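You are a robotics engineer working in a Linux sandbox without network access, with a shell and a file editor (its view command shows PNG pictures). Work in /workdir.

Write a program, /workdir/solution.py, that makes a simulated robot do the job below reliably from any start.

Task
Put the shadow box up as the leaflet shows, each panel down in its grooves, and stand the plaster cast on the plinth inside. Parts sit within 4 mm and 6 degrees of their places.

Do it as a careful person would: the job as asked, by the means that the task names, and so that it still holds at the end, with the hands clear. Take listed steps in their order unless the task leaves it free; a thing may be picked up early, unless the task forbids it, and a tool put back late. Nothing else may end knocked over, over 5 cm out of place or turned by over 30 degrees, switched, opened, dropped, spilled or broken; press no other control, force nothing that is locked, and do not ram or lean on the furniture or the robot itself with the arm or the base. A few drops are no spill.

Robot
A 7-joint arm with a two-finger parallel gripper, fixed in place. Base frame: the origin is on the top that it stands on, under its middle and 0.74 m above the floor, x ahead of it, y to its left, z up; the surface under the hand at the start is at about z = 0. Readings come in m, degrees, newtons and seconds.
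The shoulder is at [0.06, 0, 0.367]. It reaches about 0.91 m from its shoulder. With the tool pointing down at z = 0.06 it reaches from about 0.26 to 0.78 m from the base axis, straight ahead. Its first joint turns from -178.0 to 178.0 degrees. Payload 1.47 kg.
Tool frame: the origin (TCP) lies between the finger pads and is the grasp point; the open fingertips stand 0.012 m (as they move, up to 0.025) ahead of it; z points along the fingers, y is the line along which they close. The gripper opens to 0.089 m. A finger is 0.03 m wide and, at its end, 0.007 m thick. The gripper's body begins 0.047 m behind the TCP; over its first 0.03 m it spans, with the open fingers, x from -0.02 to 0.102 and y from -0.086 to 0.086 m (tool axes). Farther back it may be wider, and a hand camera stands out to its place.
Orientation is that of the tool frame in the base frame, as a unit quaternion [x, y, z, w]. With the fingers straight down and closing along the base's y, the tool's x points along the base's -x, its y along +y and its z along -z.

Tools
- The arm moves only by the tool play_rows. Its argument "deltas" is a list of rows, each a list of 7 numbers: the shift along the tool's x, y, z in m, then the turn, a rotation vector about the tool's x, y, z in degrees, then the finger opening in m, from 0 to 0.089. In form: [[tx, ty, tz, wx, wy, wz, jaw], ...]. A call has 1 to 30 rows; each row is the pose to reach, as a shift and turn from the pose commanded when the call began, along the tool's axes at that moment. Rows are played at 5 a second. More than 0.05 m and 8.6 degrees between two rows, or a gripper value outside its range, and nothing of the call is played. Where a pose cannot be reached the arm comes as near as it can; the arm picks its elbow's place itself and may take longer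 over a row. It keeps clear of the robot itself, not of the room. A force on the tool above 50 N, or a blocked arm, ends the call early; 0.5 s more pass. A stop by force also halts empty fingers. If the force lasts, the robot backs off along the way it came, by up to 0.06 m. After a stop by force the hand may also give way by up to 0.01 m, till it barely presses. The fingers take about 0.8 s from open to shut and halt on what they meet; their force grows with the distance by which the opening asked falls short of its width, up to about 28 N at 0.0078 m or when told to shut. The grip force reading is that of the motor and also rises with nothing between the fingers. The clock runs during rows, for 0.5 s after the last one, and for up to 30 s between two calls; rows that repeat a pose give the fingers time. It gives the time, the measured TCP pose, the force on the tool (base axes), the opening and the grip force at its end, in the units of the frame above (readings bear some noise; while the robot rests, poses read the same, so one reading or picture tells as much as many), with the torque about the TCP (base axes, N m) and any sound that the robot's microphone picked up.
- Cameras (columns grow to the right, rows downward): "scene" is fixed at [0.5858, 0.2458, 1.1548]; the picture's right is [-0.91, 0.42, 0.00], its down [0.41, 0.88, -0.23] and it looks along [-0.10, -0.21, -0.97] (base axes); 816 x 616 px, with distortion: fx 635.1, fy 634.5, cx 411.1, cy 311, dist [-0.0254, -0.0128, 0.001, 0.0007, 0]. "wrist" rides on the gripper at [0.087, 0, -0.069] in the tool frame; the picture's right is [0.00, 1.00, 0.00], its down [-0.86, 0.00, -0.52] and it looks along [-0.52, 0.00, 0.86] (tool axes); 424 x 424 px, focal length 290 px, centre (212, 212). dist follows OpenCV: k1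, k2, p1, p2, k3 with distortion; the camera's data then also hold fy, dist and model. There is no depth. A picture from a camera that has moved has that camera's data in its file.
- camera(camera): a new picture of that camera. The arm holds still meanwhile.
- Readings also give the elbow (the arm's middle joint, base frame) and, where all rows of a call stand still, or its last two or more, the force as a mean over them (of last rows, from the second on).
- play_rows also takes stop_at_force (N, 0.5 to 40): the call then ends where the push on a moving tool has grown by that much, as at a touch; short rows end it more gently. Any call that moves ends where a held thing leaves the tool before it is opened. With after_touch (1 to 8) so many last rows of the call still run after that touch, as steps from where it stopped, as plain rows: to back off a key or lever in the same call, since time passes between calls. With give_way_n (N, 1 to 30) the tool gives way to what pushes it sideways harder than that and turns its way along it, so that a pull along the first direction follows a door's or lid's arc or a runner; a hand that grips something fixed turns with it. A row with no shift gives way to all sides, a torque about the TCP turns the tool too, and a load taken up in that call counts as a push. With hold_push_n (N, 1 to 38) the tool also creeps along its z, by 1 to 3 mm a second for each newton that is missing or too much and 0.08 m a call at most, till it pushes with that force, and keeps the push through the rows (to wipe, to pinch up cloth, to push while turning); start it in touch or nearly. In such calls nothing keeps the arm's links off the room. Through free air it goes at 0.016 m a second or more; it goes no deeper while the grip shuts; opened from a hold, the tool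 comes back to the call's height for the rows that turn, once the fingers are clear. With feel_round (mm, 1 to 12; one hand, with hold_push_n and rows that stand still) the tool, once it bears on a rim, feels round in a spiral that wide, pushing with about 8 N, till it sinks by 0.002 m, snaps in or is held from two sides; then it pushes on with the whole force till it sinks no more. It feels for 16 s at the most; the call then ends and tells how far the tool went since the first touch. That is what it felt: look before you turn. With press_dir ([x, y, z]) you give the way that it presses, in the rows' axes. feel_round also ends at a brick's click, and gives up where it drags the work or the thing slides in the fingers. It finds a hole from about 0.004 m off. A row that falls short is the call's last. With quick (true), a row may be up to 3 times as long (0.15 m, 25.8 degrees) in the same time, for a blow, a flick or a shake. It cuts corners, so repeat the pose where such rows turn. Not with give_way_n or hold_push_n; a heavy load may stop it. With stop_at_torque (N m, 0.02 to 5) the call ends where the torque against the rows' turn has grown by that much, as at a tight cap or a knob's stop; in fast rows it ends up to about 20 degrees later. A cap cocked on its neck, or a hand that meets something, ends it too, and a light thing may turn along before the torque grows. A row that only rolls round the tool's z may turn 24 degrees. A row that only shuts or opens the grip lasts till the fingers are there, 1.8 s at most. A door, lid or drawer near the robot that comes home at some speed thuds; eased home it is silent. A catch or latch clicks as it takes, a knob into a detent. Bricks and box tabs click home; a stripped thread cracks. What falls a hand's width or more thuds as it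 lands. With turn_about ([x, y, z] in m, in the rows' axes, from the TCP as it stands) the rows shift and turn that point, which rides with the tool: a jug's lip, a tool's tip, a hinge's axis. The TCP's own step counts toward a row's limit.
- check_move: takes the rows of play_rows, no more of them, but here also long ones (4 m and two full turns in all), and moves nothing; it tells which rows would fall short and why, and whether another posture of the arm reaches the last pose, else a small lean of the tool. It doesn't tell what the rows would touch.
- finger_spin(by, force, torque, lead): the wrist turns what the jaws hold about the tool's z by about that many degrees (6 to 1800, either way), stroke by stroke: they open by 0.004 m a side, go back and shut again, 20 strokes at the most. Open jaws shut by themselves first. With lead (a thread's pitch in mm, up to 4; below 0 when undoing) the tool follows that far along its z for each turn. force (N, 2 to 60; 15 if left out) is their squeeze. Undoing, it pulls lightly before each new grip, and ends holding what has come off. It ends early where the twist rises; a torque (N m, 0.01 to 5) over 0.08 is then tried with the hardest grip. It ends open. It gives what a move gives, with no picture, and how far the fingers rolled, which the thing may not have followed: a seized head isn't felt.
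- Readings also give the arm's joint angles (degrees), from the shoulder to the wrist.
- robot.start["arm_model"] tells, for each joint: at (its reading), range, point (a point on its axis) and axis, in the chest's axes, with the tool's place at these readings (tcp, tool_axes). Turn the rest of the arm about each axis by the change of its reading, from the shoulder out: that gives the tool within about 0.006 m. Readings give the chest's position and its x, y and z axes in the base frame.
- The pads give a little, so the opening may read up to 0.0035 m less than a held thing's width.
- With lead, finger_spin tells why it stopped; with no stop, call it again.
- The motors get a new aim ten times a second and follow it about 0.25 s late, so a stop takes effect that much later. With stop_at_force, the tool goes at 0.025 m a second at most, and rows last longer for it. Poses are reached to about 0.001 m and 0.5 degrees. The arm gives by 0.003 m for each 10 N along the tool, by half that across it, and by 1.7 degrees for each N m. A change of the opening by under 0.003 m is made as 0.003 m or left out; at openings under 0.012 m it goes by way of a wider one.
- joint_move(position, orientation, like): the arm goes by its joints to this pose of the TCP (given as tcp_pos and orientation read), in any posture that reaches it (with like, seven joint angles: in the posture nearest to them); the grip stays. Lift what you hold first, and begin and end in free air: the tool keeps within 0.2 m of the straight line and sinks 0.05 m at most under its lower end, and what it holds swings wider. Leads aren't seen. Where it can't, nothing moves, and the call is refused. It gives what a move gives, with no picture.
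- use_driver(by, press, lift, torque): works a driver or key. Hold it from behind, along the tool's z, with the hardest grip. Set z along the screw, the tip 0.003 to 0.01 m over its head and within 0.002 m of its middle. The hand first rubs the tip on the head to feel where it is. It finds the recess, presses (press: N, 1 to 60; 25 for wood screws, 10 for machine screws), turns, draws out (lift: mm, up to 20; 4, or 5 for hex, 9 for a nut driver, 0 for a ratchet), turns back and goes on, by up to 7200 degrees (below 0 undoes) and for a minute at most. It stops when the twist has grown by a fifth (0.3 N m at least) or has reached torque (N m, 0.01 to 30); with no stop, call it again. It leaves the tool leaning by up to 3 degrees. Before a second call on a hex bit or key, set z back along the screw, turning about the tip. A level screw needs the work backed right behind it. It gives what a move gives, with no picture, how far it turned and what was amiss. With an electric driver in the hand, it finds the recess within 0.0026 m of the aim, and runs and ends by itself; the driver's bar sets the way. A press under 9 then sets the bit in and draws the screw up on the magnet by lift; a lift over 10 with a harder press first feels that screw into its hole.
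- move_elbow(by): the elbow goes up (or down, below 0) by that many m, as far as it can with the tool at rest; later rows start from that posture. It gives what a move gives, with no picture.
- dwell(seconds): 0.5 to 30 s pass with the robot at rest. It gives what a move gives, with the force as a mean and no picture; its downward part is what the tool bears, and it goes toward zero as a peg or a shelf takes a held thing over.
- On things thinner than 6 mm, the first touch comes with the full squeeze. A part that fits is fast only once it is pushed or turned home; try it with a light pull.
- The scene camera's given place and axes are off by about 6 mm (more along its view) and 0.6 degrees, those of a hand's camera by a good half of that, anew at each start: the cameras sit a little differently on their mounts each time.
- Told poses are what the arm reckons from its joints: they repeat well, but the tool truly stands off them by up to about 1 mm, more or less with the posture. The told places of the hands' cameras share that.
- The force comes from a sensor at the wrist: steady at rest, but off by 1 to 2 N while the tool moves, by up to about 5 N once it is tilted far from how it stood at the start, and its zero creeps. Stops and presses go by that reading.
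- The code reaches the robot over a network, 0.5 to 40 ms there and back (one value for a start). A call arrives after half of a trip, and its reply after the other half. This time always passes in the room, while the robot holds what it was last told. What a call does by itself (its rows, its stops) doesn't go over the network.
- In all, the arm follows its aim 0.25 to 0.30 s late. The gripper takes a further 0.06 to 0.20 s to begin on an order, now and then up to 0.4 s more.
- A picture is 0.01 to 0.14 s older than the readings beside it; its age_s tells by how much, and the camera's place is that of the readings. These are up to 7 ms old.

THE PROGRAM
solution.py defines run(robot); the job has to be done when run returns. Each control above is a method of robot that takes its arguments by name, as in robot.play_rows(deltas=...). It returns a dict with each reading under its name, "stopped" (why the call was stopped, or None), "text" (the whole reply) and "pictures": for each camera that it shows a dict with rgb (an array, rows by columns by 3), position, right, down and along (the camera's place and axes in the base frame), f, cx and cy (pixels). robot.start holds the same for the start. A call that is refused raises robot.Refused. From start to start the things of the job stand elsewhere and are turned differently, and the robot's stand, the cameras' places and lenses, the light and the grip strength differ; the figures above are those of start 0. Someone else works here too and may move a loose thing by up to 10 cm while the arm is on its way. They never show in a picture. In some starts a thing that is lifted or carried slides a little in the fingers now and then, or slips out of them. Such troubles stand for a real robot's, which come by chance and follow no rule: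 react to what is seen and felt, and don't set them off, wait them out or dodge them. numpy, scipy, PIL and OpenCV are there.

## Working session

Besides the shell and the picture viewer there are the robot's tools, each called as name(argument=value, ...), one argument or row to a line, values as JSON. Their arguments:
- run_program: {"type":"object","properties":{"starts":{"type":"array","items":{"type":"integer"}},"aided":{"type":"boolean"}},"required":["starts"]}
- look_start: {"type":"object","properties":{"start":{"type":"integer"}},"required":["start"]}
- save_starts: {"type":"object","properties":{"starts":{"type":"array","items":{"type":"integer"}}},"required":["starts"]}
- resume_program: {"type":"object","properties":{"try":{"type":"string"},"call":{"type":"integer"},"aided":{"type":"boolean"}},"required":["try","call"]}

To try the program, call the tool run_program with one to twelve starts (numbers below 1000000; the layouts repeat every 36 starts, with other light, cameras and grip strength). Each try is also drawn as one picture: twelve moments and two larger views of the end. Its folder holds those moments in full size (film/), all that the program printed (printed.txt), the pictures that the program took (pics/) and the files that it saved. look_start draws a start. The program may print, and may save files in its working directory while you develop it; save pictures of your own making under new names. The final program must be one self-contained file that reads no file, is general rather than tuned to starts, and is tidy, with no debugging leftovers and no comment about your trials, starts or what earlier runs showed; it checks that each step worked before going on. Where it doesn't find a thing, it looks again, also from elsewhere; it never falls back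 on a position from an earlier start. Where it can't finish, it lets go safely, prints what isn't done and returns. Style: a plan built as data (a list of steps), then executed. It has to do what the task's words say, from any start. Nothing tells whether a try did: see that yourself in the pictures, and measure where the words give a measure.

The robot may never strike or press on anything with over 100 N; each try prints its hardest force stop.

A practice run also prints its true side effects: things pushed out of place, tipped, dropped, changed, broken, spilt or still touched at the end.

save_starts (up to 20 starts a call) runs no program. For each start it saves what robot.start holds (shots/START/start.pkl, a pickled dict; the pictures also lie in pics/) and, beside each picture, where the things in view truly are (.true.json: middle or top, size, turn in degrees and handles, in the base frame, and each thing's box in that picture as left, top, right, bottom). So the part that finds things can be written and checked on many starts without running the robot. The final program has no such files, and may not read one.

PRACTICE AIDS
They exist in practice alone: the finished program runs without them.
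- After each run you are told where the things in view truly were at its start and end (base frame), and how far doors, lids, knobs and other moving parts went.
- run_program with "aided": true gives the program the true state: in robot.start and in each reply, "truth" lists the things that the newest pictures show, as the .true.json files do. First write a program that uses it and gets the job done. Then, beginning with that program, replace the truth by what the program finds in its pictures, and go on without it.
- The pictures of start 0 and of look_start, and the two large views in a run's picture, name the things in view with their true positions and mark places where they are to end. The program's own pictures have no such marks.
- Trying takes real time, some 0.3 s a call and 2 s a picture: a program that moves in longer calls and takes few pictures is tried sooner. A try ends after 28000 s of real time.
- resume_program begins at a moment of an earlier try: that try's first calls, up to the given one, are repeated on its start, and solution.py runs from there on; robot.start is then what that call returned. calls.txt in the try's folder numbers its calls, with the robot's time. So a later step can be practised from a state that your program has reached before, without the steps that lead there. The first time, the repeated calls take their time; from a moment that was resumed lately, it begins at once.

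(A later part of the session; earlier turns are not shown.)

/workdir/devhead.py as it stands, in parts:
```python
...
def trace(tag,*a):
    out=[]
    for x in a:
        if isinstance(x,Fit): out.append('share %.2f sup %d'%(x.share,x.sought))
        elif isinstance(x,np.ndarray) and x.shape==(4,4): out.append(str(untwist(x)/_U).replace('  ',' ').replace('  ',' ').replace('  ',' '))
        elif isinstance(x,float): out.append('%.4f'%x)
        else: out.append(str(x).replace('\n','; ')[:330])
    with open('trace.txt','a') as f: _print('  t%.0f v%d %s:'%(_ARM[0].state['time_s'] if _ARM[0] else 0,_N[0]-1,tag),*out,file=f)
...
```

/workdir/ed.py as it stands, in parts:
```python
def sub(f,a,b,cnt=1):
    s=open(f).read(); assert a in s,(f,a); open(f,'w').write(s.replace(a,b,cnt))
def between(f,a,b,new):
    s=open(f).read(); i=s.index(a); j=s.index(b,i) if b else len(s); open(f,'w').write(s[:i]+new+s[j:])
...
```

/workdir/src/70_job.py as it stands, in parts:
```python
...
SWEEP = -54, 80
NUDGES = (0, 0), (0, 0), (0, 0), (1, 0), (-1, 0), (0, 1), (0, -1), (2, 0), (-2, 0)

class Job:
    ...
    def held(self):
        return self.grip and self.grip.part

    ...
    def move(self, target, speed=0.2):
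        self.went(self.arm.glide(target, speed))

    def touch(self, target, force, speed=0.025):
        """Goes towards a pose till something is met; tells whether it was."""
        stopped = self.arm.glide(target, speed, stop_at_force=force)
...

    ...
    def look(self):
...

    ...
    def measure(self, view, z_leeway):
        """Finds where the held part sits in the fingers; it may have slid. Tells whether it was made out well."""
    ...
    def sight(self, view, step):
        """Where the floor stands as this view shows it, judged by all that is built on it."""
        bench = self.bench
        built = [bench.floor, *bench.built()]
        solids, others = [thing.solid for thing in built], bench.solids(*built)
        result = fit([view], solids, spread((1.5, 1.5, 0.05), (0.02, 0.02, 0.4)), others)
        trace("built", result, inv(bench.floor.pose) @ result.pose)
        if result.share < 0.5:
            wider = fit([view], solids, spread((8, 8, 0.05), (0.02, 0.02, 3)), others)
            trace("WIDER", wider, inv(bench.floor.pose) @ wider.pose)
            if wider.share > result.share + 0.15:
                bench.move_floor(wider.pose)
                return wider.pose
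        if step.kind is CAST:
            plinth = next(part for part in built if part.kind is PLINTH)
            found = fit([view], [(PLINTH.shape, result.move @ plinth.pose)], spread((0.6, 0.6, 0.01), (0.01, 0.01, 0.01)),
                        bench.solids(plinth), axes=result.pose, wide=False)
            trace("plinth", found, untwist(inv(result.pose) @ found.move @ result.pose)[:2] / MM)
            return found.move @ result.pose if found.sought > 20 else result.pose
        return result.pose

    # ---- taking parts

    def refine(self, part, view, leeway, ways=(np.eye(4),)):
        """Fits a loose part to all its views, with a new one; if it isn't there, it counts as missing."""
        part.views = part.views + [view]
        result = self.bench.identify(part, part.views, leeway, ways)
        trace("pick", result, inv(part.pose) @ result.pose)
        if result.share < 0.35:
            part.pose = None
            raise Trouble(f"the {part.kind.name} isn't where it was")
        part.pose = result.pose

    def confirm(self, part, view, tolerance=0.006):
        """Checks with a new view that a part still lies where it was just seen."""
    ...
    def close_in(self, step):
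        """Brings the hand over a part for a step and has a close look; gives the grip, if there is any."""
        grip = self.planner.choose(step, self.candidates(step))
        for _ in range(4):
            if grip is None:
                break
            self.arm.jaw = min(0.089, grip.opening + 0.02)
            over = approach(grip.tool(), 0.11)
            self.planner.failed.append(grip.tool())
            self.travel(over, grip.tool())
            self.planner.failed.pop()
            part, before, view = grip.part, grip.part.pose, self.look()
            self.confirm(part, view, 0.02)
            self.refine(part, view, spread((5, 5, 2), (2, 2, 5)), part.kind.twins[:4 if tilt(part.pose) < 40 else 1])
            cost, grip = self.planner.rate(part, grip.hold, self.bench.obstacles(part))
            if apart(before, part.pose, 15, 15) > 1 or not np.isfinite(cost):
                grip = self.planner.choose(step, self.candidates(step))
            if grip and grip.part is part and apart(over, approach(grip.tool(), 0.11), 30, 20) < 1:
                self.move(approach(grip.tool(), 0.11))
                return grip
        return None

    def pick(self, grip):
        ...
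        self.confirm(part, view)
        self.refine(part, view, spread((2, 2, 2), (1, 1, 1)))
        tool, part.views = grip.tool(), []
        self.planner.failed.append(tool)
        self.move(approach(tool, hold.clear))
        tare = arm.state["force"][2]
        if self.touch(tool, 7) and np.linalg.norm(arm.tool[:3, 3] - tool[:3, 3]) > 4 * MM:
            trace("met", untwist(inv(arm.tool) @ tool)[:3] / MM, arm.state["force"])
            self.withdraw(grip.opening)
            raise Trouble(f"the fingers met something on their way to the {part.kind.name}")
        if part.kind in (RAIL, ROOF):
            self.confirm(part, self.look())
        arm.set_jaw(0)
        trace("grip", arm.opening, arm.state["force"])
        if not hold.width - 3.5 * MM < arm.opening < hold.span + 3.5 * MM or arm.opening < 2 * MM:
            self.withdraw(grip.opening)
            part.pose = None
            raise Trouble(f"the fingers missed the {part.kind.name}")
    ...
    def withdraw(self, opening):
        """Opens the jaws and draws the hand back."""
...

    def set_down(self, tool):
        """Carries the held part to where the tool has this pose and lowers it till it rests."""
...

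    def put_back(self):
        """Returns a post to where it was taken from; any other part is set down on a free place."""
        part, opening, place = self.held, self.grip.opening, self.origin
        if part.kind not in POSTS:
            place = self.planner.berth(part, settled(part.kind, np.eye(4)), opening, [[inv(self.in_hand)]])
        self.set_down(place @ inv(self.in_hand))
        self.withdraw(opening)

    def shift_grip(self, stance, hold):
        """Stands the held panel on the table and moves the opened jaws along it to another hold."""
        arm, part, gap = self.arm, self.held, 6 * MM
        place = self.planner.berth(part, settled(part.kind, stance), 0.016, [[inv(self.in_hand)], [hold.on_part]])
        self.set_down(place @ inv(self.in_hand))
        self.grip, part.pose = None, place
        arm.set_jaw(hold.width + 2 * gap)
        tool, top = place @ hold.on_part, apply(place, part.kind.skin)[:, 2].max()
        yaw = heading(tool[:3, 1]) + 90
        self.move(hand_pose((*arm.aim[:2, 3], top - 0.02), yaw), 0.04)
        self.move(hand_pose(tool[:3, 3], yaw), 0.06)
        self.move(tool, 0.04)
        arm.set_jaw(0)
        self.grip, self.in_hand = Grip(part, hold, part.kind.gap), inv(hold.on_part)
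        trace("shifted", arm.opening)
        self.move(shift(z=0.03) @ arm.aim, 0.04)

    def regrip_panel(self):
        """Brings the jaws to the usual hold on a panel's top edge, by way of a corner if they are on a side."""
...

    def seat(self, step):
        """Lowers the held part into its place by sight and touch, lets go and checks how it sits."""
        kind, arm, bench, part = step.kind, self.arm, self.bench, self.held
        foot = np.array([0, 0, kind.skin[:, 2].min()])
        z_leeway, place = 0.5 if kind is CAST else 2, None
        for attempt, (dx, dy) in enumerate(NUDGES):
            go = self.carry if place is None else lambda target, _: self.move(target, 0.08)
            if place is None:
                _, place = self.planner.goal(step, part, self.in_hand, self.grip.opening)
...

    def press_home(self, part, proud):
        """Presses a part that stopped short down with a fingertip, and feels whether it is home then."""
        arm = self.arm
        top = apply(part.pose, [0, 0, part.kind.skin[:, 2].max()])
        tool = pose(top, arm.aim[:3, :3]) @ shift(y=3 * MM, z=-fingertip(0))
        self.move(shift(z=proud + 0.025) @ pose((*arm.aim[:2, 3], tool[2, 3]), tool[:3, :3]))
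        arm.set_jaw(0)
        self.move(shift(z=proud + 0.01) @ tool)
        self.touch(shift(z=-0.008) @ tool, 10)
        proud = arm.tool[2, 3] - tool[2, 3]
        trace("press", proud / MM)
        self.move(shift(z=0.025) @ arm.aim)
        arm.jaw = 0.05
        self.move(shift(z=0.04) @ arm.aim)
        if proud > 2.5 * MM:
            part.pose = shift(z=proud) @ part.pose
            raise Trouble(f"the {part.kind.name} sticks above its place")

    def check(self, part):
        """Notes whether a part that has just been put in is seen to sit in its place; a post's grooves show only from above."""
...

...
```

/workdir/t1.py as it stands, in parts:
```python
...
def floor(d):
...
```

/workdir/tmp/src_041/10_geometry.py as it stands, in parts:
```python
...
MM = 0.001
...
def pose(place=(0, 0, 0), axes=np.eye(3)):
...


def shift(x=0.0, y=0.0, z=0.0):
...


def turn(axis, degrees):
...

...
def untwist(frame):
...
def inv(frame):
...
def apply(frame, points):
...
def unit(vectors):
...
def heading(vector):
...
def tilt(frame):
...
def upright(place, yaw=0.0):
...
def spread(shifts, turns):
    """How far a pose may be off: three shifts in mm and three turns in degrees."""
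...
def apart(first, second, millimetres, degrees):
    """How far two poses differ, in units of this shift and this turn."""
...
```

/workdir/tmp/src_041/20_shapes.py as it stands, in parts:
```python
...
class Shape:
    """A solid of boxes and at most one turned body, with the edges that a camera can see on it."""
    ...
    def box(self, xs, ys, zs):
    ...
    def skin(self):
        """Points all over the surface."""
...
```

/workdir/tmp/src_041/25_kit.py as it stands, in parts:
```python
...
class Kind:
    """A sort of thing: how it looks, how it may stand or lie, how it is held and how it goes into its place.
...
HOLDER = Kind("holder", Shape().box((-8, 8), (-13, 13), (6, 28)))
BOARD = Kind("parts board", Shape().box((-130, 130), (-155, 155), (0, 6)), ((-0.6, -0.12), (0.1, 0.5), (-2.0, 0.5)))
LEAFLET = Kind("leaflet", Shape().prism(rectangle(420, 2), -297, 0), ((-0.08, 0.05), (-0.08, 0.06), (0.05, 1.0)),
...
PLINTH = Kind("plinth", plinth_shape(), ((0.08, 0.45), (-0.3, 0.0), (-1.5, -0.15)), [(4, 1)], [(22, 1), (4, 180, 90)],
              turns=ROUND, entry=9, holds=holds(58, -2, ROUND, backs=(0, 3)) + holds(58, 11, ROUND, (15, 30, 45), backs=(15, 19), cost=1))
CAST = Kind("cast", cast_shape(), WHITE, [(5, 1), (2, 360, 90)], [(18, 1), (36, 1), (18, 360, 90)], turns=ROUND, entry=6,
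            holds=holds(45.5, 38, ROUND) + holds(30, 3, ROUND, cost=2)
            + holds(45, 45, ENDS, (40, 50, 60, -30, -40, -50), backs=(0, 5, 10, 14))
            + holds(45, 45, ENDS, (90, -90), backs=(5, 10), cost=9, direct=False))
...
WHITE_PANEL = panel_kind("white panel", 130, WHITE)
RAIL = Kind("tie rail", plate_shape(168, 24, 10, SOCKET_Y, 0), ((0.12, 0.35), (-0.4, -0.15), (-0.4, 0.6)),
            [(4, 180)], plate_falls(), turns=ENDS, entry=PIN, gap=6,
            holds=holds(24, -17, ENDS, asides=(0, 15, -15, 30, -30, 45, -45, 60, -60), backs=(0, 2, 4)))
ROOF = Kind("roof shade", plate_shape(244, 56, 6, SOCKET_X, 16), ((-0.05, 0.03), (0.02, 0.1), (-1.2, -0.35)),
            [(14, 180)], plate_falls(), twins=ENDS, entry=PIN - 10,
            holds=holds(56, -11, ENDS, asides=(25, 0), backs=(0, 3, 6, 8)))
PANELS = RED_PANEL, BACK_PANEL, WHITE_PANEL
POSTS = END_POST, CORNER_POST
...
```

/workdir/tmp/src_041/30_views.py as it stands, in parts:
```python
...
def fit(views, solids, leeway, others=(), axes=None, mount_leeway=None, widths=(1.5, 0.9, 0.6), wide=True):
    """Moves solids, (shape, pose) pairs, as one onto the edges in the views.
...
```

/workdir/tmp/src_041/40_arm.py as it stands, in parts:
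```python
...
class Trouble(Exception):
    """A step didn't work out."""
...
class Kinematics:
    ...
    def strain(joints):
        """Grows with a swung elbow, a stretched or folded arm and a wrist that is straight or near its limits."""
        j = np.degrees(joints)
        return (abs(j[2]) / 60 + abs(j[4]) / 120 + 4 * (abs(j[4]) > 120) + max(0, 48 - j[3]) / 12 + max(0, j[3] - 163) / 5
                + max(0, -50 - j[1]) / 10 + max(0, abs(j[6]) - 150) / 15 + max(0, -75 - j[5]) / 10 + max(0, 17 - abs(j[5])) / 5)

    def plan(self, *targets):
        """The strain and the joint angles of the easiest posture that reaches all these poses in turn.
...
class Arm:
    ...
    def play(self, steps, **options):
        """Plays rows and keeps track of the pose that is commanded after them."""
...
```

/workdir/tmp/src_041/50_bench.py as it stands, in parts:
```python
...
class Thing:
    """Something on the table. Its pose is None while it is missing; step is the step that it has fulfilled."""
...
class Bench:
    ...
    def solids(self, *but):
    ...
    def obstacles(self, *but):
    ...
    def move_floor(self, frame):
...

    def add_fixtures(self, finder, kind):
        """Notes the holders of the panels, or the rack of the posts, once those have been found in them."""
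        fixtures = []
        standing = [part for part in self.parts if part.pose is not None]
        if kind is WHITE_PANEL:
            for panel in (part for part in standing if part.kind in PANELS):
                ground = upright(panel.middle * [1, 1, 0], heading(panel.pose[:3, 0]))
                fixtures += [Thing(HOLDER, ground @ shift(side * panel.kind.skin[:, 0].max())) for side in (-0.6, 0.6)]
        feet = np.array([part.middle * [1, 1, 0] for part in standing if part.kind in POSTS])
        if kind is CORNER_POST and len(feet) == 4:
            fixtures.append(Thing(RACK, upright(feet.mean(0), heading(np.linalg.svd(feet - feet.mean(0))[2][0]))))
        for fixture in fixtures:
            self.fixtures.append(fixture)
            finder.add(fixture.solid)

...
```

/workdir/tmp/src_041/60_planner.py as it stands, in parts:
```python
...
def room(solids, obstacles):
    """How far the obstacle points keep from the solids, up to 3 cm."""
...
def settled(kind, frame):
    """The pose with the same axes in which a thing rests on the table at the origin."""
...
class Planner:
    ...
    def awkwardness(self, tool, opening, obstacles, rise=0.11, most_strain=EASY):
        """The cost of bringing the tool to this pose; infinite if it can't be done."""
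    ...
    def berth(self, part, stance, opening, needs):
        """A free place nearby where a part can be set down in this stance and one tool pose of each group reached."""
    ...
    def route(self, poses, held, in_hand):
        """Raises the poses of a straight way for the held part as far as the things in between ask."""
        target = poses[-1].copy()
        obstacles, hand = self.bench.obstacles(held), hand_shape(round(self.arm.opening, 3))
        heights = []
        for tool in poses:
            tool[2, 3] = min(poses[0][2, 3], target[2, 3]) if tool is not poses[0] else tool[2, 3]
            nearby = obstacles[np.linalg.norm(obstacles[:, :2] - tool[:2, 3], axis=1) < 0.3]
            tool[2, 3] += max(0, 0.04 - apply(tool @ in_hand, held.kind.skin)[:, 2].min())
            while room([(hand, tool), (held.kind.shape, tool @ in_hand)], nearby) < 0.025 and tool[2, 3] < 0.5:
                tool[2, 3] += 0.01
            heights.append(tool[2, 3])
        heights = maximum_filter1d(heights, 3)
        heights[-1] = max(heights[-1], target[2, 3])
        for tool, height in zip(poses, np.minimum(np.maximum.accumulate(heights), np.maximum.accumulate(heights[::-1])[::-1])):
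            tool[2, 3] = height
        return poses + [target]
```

```bash
cd /workdir; cp tmp/src_041/70_job.py src/70_job.py; python - <<'EOF'
from ed import *
sub(J,"NUDGES = (0, 0), (0, 0), (0, 0), (1, 0), (-1, 0), (0, 1), (0, -1), (2, 0), (-2, 0)",
'''NUDGES = [(0, 0, 0), (0, 0, 0), (0, 0, 0.5), (0, 0, -0.5), (0, 0, 0), (0, 0, 0),
          (1.5, 0, 0), (-1.5, 0, 0), (0, 1.2, 0), (0, -1.2, 0), (3, 0, 0), (-3, 0, 0)]''')
between(J,"    def seat(self, step):","    def press_home(",'''    def lower(self, goal):
        """Lowers the held part towards its place till it bears on something; gives how far it then stands above it."""
        arm, kind = self.arm, self.held.kind
        home, foot = goal @ inv(self.in_hand), [0, 0, kind.skin[:, 2].min()]

        def height():
            trace("down", (apply(arm.tool @ self.in_hand, foot) - apply(goal, foot)) / MM, arm.state["force"], bool(arm.state["stopped"]))
            return apply(arm.tool @ self.in_hand, foot)[2] - apply(goal, foot)[2]

        self.move(shift(z=kind.entry + 0.025) @ home, 0.08)
        if self.touch(shift(z=kind.entry + 0.006) @ home, 5):
            return height()
        tare = arm.state["force"][2]
        if self.touch(shift(z=max(-0.002, kind.entry - 0.008)) @ home, 4, 0.01):
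            if kind is not PLINTH or abs(height() - kind.entry) > 0.004:
                return height()
            arm.play(np.zeros((3, 6)), hold_push_n=8, feel_round=3, press_dir=(-arm.aim[2, :3]).tolist())
            home = pose((*arm.aim[:2, 3], home[2, 3]), arm.aim[:3, :3])
        elif kind.entry > 0.012 and arm.state["force"][2] - tare > 1.5:
            trace("CAUGHT", arm.state["force"][2] - tare)
            return kind.entry
        self.touch(shift(z=-0.008) @ home, 6)
        return height()

    def seat(self, step):
        """Brings the held part into its place by sight and touch, lets go and checks how it sits."""
        kind, arm, bench, part = step.kind, self.arm, self.bench, self.held
        z_leeway, place, planned = 0.5 if kind is CAST else 2, None, inv(self.grip.hold.on_part)
        for attempt, (along, across, yaw) in enumerate(NUDGES):
            go = self.carry if place is None else lambda target, _: self.move(target, 0.08)
            if place is None:
                cost, place = self.planner.goal(step, part, planned, self.grip.opening)
                if attempt and not np.isfinite(cost):
                    raise Trouble(f"the {kind.name} has slid too far in the fingers")
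            aside = pose(-0.04 * unit(place[:3, 3] * [1, 1, 0])) if kind in PANELS else np.eye(4)
            go(shift(z=kind.entry + 0.038) @ bench.floor.pose @ aside @ place @ inv(self.in_hand), bench.floor.pose @ place @ inv(self.in_hand))
            view = self.look()
            well_seen = self.measure(view, z_leeway)
            if kind in PANELS:
                slide = untwist(self.in_hand @ self.grip.hold.on_part)
                if (abs(slide) > spread((20, 5, 7), (3, 5, 3))).any() or not well_seen or attempt == 4:
                    trace("SLID", well_seen, self.in_hand @ self.grip.hold.on_part)
                    self.in_hand = shift(x=np.clip(slide[0], -0.015, 0.015) * well_seen) @ inv(self.grip.hold.on_part)
                    self.regrip_panel()
                    place, planned = None, self.in_hand
                    continue
            elif apart(planned, self.in_hand, 12, 5) > 1:
                trace("REPLAN", inv(planned) @ self.in_hand)
                place, planned = None, self.in_hand
                continue
            goal = self.sight(view, step) @ place
            axes = upright(goal[:3, 3], heading((goal @ inv(self.in_hand))[:3, 1]) + 90)
            proud = self.lower(axes @ upright((along * MM, across * MM, 0), yaw) @ inv(axes) @ goal)
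            if proud < 0.4 * kind.entry + 0.5 * MM:
                part.pose = goal
                self.withdraw(self.grip.opening)
                if proud > 2 * MM and kind not in (PLINTH, CAST) and arm.tool[2, 2] < -0.99:
                    self.press_home(part, proud)
                return self.check(part)
            z_leeway = 2
            if abs(proud - kind.entry) < 0.008 and kind is not CAST and arm.tool[2, 2] < -0.9:
                self.in_hand = inv(arm.tool) @ shift(z=kind.entry + 0.3 * MM - proud) @ arm.tool @ self.in_hand
                z_leeway = 0.1
            self.move(shift(z=max(0.02, kind.entry + 0.03 - proud)) @ arm.aim, 0.05)
        raise Trouble(f"the {kind.name} doesn't go into its place")

''')
between(J,"        if result.share < 0.5:\n            wider","    # ---- taking parts",'''        floor = result.pose if result.sought > 100 else bench.floor.pose
        if result.share < 0.5:
            wider = fit([view], solids, spread((8, 8, 0.05), (0.02, 0.02, 3)), others)
            trace("WIDER", wider, inv(bench.floor.pose) @ wider.pose)
            if wider.sought > 100 and wider.share > result.share + 0.15:
                bench.move_floor(wider.pose)
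                return wider.pose
        if step.kind is CAST:
            plinth = next(part for part in built if part.kind is PLINTH)
            found = fit([view], [(PLINTH.shape, floor @ plinth.step.place)], spread((0.6, 0.6, 0.01), (0.01, 0.01, 0.01)),
                        bench.solids(plinth), axes=floor, wide=False)
            trace("plinth", found, untwist(inv(floor) @ found.move @ floor)[:2] / MM)
            return found.move @ floor if found.sought > 20 else floor
        return floor

''')
sub(J,"        if result.share < 0.35:\n            part.pose = None\n            raise Trouble(f\"the {part.kind.name} isn't","        if result.share < (0.5 if part.kind in (*POSTS, RAIL) and len(part.views) == 1 else 0.35):\n            part.pose = None\n            raise Trouble(f\"the {part.kind.name} isn't")
sub(J,'''            self.planner.failed.pop()
            part, before, view = grip.part, grip.part.pose, self.look()
            self.confirm(part, view, 0.02)
            self.refine(part, view, spread((5, 5, 2), (2, 2, 5)), part.kind.twins[:4 if tilt(part.pose) < 40 else 1])
''','''            part, before, view = grip.part, grip.part.pose, self.look()
            self.confirm(part, view, 0.02)
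            self.refine(part, view, spread((5, 5, 2), (2, 2, 5)), part.kind.twins[:4 if tilt(part.pose) < 40 else 1])
            self.planner.failed.pop()
''')
sub(J,'''            self.withdraw(grip.opening)
            raise Trouble(f"the fingers met''','''            part.pose = None
            self.withdraw(grip.opening)
            raise Trouble(f"the fingers met''')
between(J,"    def put_back(self):","    def shift_grip(",'''    def put_back(self):
        """Returns a post to where it was taken from, if the hand has room there; any other part is set down on a free place."""
        part, opening, place, tool = self.held, self.grip.opening, self.origin, inv(self.in_hand)
        if part.kind not in POSTS or not np.isfinite(self.planner.awkwardness(place @ tool, opening, self.bench.obstacles(part))):
            lying = [turn(axis, 90 * side) for axis in "xy" for side in (1, -1) if part.kind in POSTS]
            stance = min([*lying, np.eye(4)], key=lambda stance: (stance @ tool)[2, 2])
            place = self.planner.berth(part, settled(part.kind, stance), opening, [[tool]])
        self.set_down(place @ tool)
        self.withdraw(opening)

''')
sub(K,'BOARD = Kind("parts board"','BLOCK = Kind("block", Shape().box((-4, 4), (-18, 18), (6, 13)))\nBOARD = Kind("parts board"')
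between(B,"    def add_fixtures(","        feet = ",'''    def add_fixtures(self, finder, kind):
        """Notes the holders of the panels, the blocks under the roof or the rack of the posts, once those have been found."""
        fixtures = []
        standing = [part for part in self.parts if part.pose is not None]
        for part in standing:
            if kind is WHITE_PANEL and part.kind in PANELS or kind is part.kind is ROOF:
                ground = upright(part.middle * [1, 1, 0], heading(part.pose[:3, 0]))
                fixtures += [Thing(BLOCK if kind is ROOF else HOLDER, ground @ shift(side * part.kind.skin[:, 0].max())) for side in (-0.6, 0.6)]
''')
sub(P,"            while room([(hand, tool), (held.kind.shape, tool @ in_hand)], nearby) < 0.025 and tool[2, 3] < 0.5:",
"            while tool[2, 3] < 0.5 and room([(hand, tool), *((held.kind.shape, shift(z=-sag) @ tool @ in_hand) for sag in (0, 0.02))],\n                                            nearby) < 0.025:")
sub(A,"max(0, 48 - j[3]) / 12 + max(0, j[3] - 163) / 5\n                + max(0, -50 - j[1]) / 10 + max(0, abs(j[6]) - 150) / 15 + max(0, -75 - j[5]) / 10 + max(0, 17 - abs(j[5])) / 5)",
"max(0, -50 - j[1]) / 10\n                + max(0, 48 - j[3]) / 12 + max(0, 28 - j[3]) + max(0, j[3] - 163) / 5\n                + max(0, abs(j[6]) - 150) / 15 + max(0, -75 - j[5]) / 10 + max(0, 17 - abs(j[5])) / 5)")
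EOF
./mk.sh; cat ev.sh t4.py; cat src/30_views.py
```

```text
#!/bin/sh
# ev.sh run : unusual events
for d in /workdir/runs/$(printf %03d $1)_start*; do echo "# $(basename $d) blocked:$(grep 'down:' $d/trace.txt | awk -F'[][]' '{split($2,a," "); if (a[3]>3 && $0 ~ /True/) n++} END{print n+0}')"; grep -n "SHORT\|REFUSED\|unwind\|SLID\|LOST\|WIDER\|drag\| met:\|^[a-z]" $d/trace.txt | cut -c1-${2:-90}; done
from dev import *
import time
class R: pass
from tr import start
st=start(0); r=R(); r.start=st
arm=Arm(r)
for s in map(int,sys.argv[1:]):
    P=true_parts(s); b=Bench(); b.parts=[]
    for k,T,t in P:
        if k is FLOOR: b.floor.pose=T
        else:
            if k is CAST and t>45: T=None
            b.parts.append(Thing(k,T))
    class F:
        def add(s,x): pass
    b.add_fixtures(F(),WHITE_PANEL); b.add_fixtures(F(),CORNER_POST)
    pl=Planner(arm,b); out=[]; t0=time.time()
    import dev
    for step in PLAN:
        L=[]; dev.trace=lambda *a:L.append(a)
        try:
            g=pl.choose(step,[p for p in b.parts if p.kind is step.kind and not p.step and p.pose is not None]); out.append('%.1f%s'%(L[-1][1],'n' if g.opening<g.hold.width+0.007 else '')); g.part.pose=b.floor.pose@step.place; g.part.step=step
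        except (Trouble,AttributeError) as e: out.append('XX')
    print(s,' '.join(out),'%.0fs'%(time.time()-t0))
# ---------------------------------------------------------------- pictures and edge fitting

MOUNT = pose((0.0866, 0, -0.0694), [[0, -0.85599, -0.51699], [1, 0, 0], [0, -0.51699, 0.85599]])
GAMMA = 2.2


class View:
    """A picture of the wrist camera. mount_error is shared by all views and found by calibration."""

    def __init__(self, picture, opening, mount_error):
        axes = Rotation.from_matrix(np.c_[picture["right"], picture["down"], picture["along"]]).as_matrix()
        self.told = pose(picture["position"], axes)
        self.tool = self.told @ inv(MOUNT)
        self.mount_error = mount_error
        self.opening = opening
        self.focal = picture["f"]
        self.centre = np.array([picture["cx"], picture["cy"]]) - 0.5
        self.image = cv2.GaussianBlur(np.asarray(picture["rgb"], np.float32), (0, 0), 0.6)
        self.light = cv2.GaussianBlur((np.asarray(picture["rgb"], np.float32) / 255) ** GAMMA, (0, 0), 0.6)
        self.size = np.array(self.image.shape[1::-1])
        self.hand = hand_shape(round(opening, 3))

    @property
    def camera(self):
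        return self.told @ self.mount_error

    def project(self, points):
        local = apply(inv(self.camera), points)
        return self.focal * local[..., :2] / np.maximum(local[..., 2:], 1e-4) + self.centre

    def in_frame(self, pixels, margin=3):
        return ((pixels > margin) & (pixels < self.size - 1 - margin)).all(-1)

    def hidden(self, points, solids, grow):
        eye = self.camera[:3, 3]
        hidden = np.zeros(len(points), bool)
        for shape, frame in solids:
            back = inv(frame)
            hidden |= shape.hides(apply(back, eye), apply(back, points), grow)
        return hidden


def sample(image, pixels, outside=0):
    pixels = pixels.astype(np.float32)
    return cv2.remap(image, pixels[..., 0], pixels[..., 1], cv2.INTER_LINEAR, borderValue=(outside,) * 4)


class Edges:
    """The edges of a shape that one view should show, and the picture's own edges across each of them."""

    STEP = 0.5

    def __init__(self, view, shape, frame, others, reach):
        self.view = view
        eye = apply(inv(frame), view.camera[:3, 3])
        local, tangents, ids = shape.edges(eye)
        points = apply(frame, local)
        pixels = view.project(points)
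        along = view.project(points + 0.1 * MM * tangents @ frame[:3, :3].T) - pixels
        keep = view.in_frame(pixels) & ~shape.hides(eye, local)
        keep &= np.linalg.norm(along, axis=1) > 0.01
        outermost = shape.sheet and self._outermost(pixels, view.in_frame(pixels, -1500))
        keep[keep] = self._lone(pixels[keep], unit(along[keep]), ids[keep]) | (outermost[keep] if shape.sheet else False)
        keep[keep] = ~view.hidden(points[keep], others, 1.0 * MM)
        keep[keep] = ~view.hidden(points[keep], [(finger_shape(view.opening), view.tool)], 0.0)
        self.points, self.pixels = points[keep], pixels[keep]
        along = unit(along[keep])
        self.normals = along[:, ::-1] * [1, -1]
        self.offsets = np.arange(-reach, reach + self.STEP / 2, self.STEP)
        if not keep.any():
            self.weights, self.strength, self.peaks = np.zeros(0), *np.zeros((2, 0, len(self.offsets)))
            return
        crowd = cKDTree(self.pixels).query_ball_point(self.pixels, 2.0, return_length=True)
        self.weights = 1.0 / crowd
        across = self.pixels[:, None] + self.offsets[:, None] * self.normals[:, None]
        light = np.mean([sample(view.light, np.clip(across + k * along[:, None], 0, view.size - 1)) for k in (-1, 0, 1)], 0)
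        slope = np.linalg.norm(gaussian_filter1d(light, 1.2, axis=1, order=1, mode="nearest"), axis=2) / self.STEP
        left, right = np.roll(slope, 1, 1), np.roll(slope, -1, 1)
        is_peak = (slope > left) & (slope >= right)
        is_peak[:, [0, -1]] = False
        contrast = slope * 255 / GAMMA * (light.mean(2) + 1e-3) ** (1 / GAMMA - 1)
        self.strength = np.where(is_peak & (contrast > 1.2), contrast ** 2 / (contrast ** 2 + 3.0 ** 2), 0)
        self.peaks = self.offsets + self.STEP * (left - right) / (2 * np.minimum(left - 2 * slope + right, -1e-9))

    @staticmethod
    def _lone(pixels, along, ids):
        """Edges that run close beside another blur into it and can't be measured."""
        lone = np.ones(len(pixels), bool)
        if len(pixels):
            i, j = cKDTree(pixels).query_pairs(4.5, output_type="ndarray").T
            gap = abs(((pixels[i] - pixels[j]) * along[i][:, ::-1] * [1, -1]).sum(1))
            close = (ids[i] != ids[j]) & (abs((along[i] * along[j]).sum(1)) > 0.9) & (gap > 0.7) & (gap < 2.8)
            lone[i[close]] = lone[j[close]] = False
        return lone

    @staticmethod
    def _outermost(pixels, valid):
        if valid.sum() < 4:
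            return valid
        sides = ConvexHull(pixels[valid], qhull_options="QJ").equations
        return (pixels @ sides[:, :2].T + sides[:, 2]).max(1) > -0.5

    def linearise(self, move, axes):
        """Where the edges lie across their lines after a move, and how that changes with the pose and the mount."""
        camera = self.view.camera
        points = apply(move, self.points)
        seen = apply(inv(camera), points)
        offset = ((self.view.project(points) - self.pixels) * self.normals).sum(1)
        slope = np.c_[self.normals, -(self.normals * seen[:, :2]).sum(1) / seen[:, 2]] * self.view.focal / seen[:, 2:]
        in_axes = slope @ camera[:3, :3].T @ axes[:3, :3]
        return offset, np.c_[in_axes, np.cross(apply(inv(axes), points), in_axes), -slope, -np.cross(seen, slope)]

    def match(self, offset, width):
        """The picture's edge nearest to each of the shape's, and how much it counts."""
        merit = self.strength * np.exp(-0.5 * np.minimum((self.peaks - offset[:, None]) / width, 9) ** 2)
        rows, best = np.arange(len(merit)), merit.argmax(1)
        return np.where(merit[rows, best] > 0, self.peaks[rows, best], offset), merit[rows, best]

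    def merit_table(self, width):
        kernel = np.exp(-0.5 * ((self.offsets[:, None] - self.offsets) / width) ** 2).astype(np.float32)
        table = (self.strength.astype(np.float32)[:, :, None] * kernel).max(1)
        table[:, [0, -1]] = 0
        return table * self.weights[:, None]


def finger_shape(opening):
    """What the fingers hide from the wrist camera, with a margin on all but the pads' faces."""
    half, tip = opening / MM / 2, fingertip(opening) / MM
    fingers = Shape()
    for side in (1, -1):
        fingers.box((-18, 18), (side * (half - 1), side * (half + 10)), (tip - 45, tip + 2))
        fingers.box((-18, 18), (side * half, side * (half + 16)), (tip - 60, tip - 7))
        fingers.box((-18, 18), (side * half, side * (half + 30)), (tip - 70, tip - 40))
    return fingers


class Fit:
    """The outcome of a fit: the move that it asks, the first solid's new pose, and how much edge was sought and met."""

    def __init__(self, move, frame, sought, met):
        self.move, self.pose = twist(untwist(move)), twist(untwist(move @ frame))
        self.sought, self.share, self.score = sought, met / max(sought, 1e-9), met - 0.4 * sought


def find_edges(views, solids, move, others, reach):
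    moved = [(shape, move @ frame) for shape, frame in solids]
    return [Edges(view, *solid, [*others, *moved[:i], *moved[i + 1:]], reach)
            for view in views for i, solid in enumerate(moved)]


def search(views, solids, leeway, others, axes):
    """The move within leeway with which most of the solids' edges meet edges of the pictures."""
    still = np.eye(4)
    slopes = np.concatenate([edges.linearise(still, axes)[1][:, :6] for edges in find_edges(views, solids, still, others, 1)])
    if len(slopes) < 8:
        return still
    reach = float(np.clip(np.round(2.5 * np.percentile(np.linalg.norm(slopes * leeway, axis=1), 80)), 4, 40))
    found = find_edges(views, solids, still, others, reach)
    stride = slice(None, None, max(1, len(slopes) // 350))
    slopes = slopes[stride].astype(np.float32)
    random = np.random.default_rng(0)
    steps = random.normal(size=(5000, 6)) * leeway
    steps[0] = 0
    for width in np.geomspace(max(reach / 8, 1.0), 0.8, 5):
        table = np.concatenate([edges.merit_table(width) for edges in found])[stride]
        columns = np.rint((steps.astype(np.float32) @ slopes.T + reach) / Edges.STEP).astype(np.int32)
        merit = table[np.arange(len(table)), np.clip(columns, 0, table.shape[1] - 1)].sum(1)
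        merit -= 0.005 * merit.max() * ((steps / leeway) ** 2).sum(1)
        best = steps[np.argsort(-merit)[:40]]
        jitter = np.linalg.inv(slopes.T @ slopes / len(slopes) * (2.5 / width) ** 2 + np.diag(9 / leeway ** 2))
        steps = np.r_[best, np.repeat(best, 40, 0) + random.normal(size=(1600, 6)) @ np.linalg.cholesky(jitter).T]
    return axes @ twist(best[0]) @ inv(axes)


def fit(views, solids, leeway, others=(), axes=None, mount_leeway=None, widths=(1.5, 0.9, 0.6), wide=True):
    """Moves solids, (shape, pose) pairs, as one onto the edges in the views.

    leeway is given along axes (else the first solid's own); others are solids that may hide them."""
    axes = solids[0][1] if axes is None else axes
    move = search(views, solids, leeway, others, axes) if wide else np.eye(4)
    priors = leeway if mount_leeway is None else np.r_[leeway, mount_leeway]
    sought = met = 0.0
    for width in widths:
        found, since = find_edges(views, solids, move, others, max(4.0, round(3 * width))), inv(move)
        weights = np.concatenate([edges.weights for edges in found])
        if len(weights) < 8:
            break
        found = [edges for edges in found if len(edges.weights)]
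        for _ in range(4):
            offsets, slopes = zip(*(edges.linearise(move @ since, axes) for edges in found))
            peaks, merits = zip(*(edges.match(offset, width) for edges, offset in zip(found, offsets)))
            misses, merit = np.concatenate(peaks) - np.concatenate(offsets), np.concatenate(merits)
            slopes = np.concatenate(slopes)[:, :len(priors)]
            weighted = slopes * (weights * merit / max(0.7, 0.3 * width ** 2) ** 2)[:, None]
            so_far = np.r_[untwist(inv(axes) @ move @ axes), untwist(views[0].mount_error)][:len(priors)]
            step = np.linalg.solve(weighted.T @ slopes + np.diag(priors ** -2.0), weighted.T @ misses - so_far / priors ** 2)
            move = axes @ twist(step) @ inv(axes) @ move
            if mount_leeway is not None:
                views[0].mount_error[:] = views[0].mount_error @ twist(step[6:])
        sought, met = weights.sum(), (weights * merit).sum()
    return Fit(move, solids[0][1], sought, met)


def gradient(image, blur):
    """The slopes across and down a picture, in the colour that changes most."""
    smooth = cv2.GaussianBlur(image, (0, 0), blur)
    slopes = np.stack([cv2.Sobel(smooth, cv2.CV_32F, *order, scale=1 / 8) for order in ((1, 0), (0, 1))])
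    return np.take_along_axis(slopes, (slopes ** 2).sum(0).argmax(2)[None, ..., None], 3)[..., 0]


def edge_distances(view):
    """For each of eight directions, how far each half pixel lies from a sharp edge that runs that way."""
    image = cv2.resize(view.image, None, fx=2, fy=2, interpolation=cv2.INTER_CUBIC)
    across, down = gradient(image, 1.2)
    edges = cv2.Canny(np.int16(200 * across), np.int16(200 * down), 100, 150, L2gradient=True) > 0
    edges &= np.hypot(across, down) > np.hypot(*gradient(image, 5)) + 0.4
    angle = np.arctan2(across, -down)
    return np.array([cv2.distanceTransform(np.uint8(~edges | (abs(np.sin(angle - k * np.pi / 8)) > 0.36)), cv2.DIST_L2, 3) / 2
                     for k in range(8)])


def slides(view, shape, frame, leeway):
    """The likeliest poses of a held solid, which may have slid far between the pads."""
    distances, fingers = edge_distances(view), Scan(view, 0).depth
    eye, in_hand = apply(inv(frame), view.camera[:3, 3]), inv(view.tool) @ frame
    points, tangents, _ = shape.edges(eye)
    shown = ~shape.hides(eye, points)
    points, runs = apply(in_hand, points[shown]), 0.1 * MM * tangents[shown] @ in_hand[:3, :3].T
    pixels = view.project(apply(view.tool, points))
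    spaced = np.unique(np.rint(pixels / 3), axis=0, return_index=True)[1]
    spaced = spaced[::len(spaced) // 300 + 1]
    runs /= np.linalg.norm(view.project(apply(view.tool, points + runs)) - pixels, axis=1, keepdims=True) + 0.02
    points, runs = points[spaced].T.astype(np.float32), runs[spaced].T.astype(np.float32)
    camera, limit = inv(view.camera) @ view.tool, 2 * view.size[0] - 3
    random = np.random.default_rng(0)
    steps = random.normal(size=(16000, 6)) * leeway
    steps[:, [0, 2]] = random.uniform(-1, 1, (len(steps), 2)) * leeway[[0, 2]]
    for width, keep in ((4, 300), (3, 150), (2, 80), (1.3, 50), (1, 30), (0.8, 30)):
        axes = (camera[:3, :3] @ Rotation.from_rotvec(steps[:, 3:]).as_matrix()).astype(np.float32)
        seen, moved = axes @ points + apply(camera, steps[:, :3]).astype(np.float32)[..., None], axes @ runs
        depth = np.maximum(seen[:, 2], 0.01)
        rays = seen[:, :2].swapaxes(0, 1) / depth
        across, down = view.focal * (moved[:, :2].swapaxes(0, 1) - rays * moved[:, 2]) / depth
        x, y = np.clip(2 * (view.focal * rays + np.float32(view.centre)[:, None, None]) + 1, 0, limit).astype(np.int32)
        visible = (np.minimum(x, y) > 0) & (np.maximum(x, y) < limit) & (depth < fingers[y // 6, x // 6])
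        way = np.rint(np.arctan2(down, across) * (8 / np.pi)).astype(np.int32) % 8
        gains = np.exp(-0.5 * (distances[way, y, x] / width) ** 2) - 0.4
        best = steps[np.argsort(-(visible * gains * np.hypot(across, down)).sum(1))[:4000]]
        cells = np.rint(best[:, [0, 2]] / 0.008).astype(int) @ [100, 1]
        rank = np.tril(cells[:, None] == cells, -1).sum(1)
        leaders, best = best[rank == 0], best[rank < keep // 8][:keep]
        jitter = np.minimum(leeway, spread((0.5, 0.15, 0.7), (0.1, 0.35, 0.15)) * width)
        steps = np.repeat(best, 3000 // keep, 0)
        steps = np.r_[best, steps + random.normal(size=steps.shape) * jitter]
        steps = steps[(abs(steps) < leeway)[:, [0, 2]].all(1)]
    return [view.tool @ twist(step) @ in_hand for step in leaders[:6]]
```

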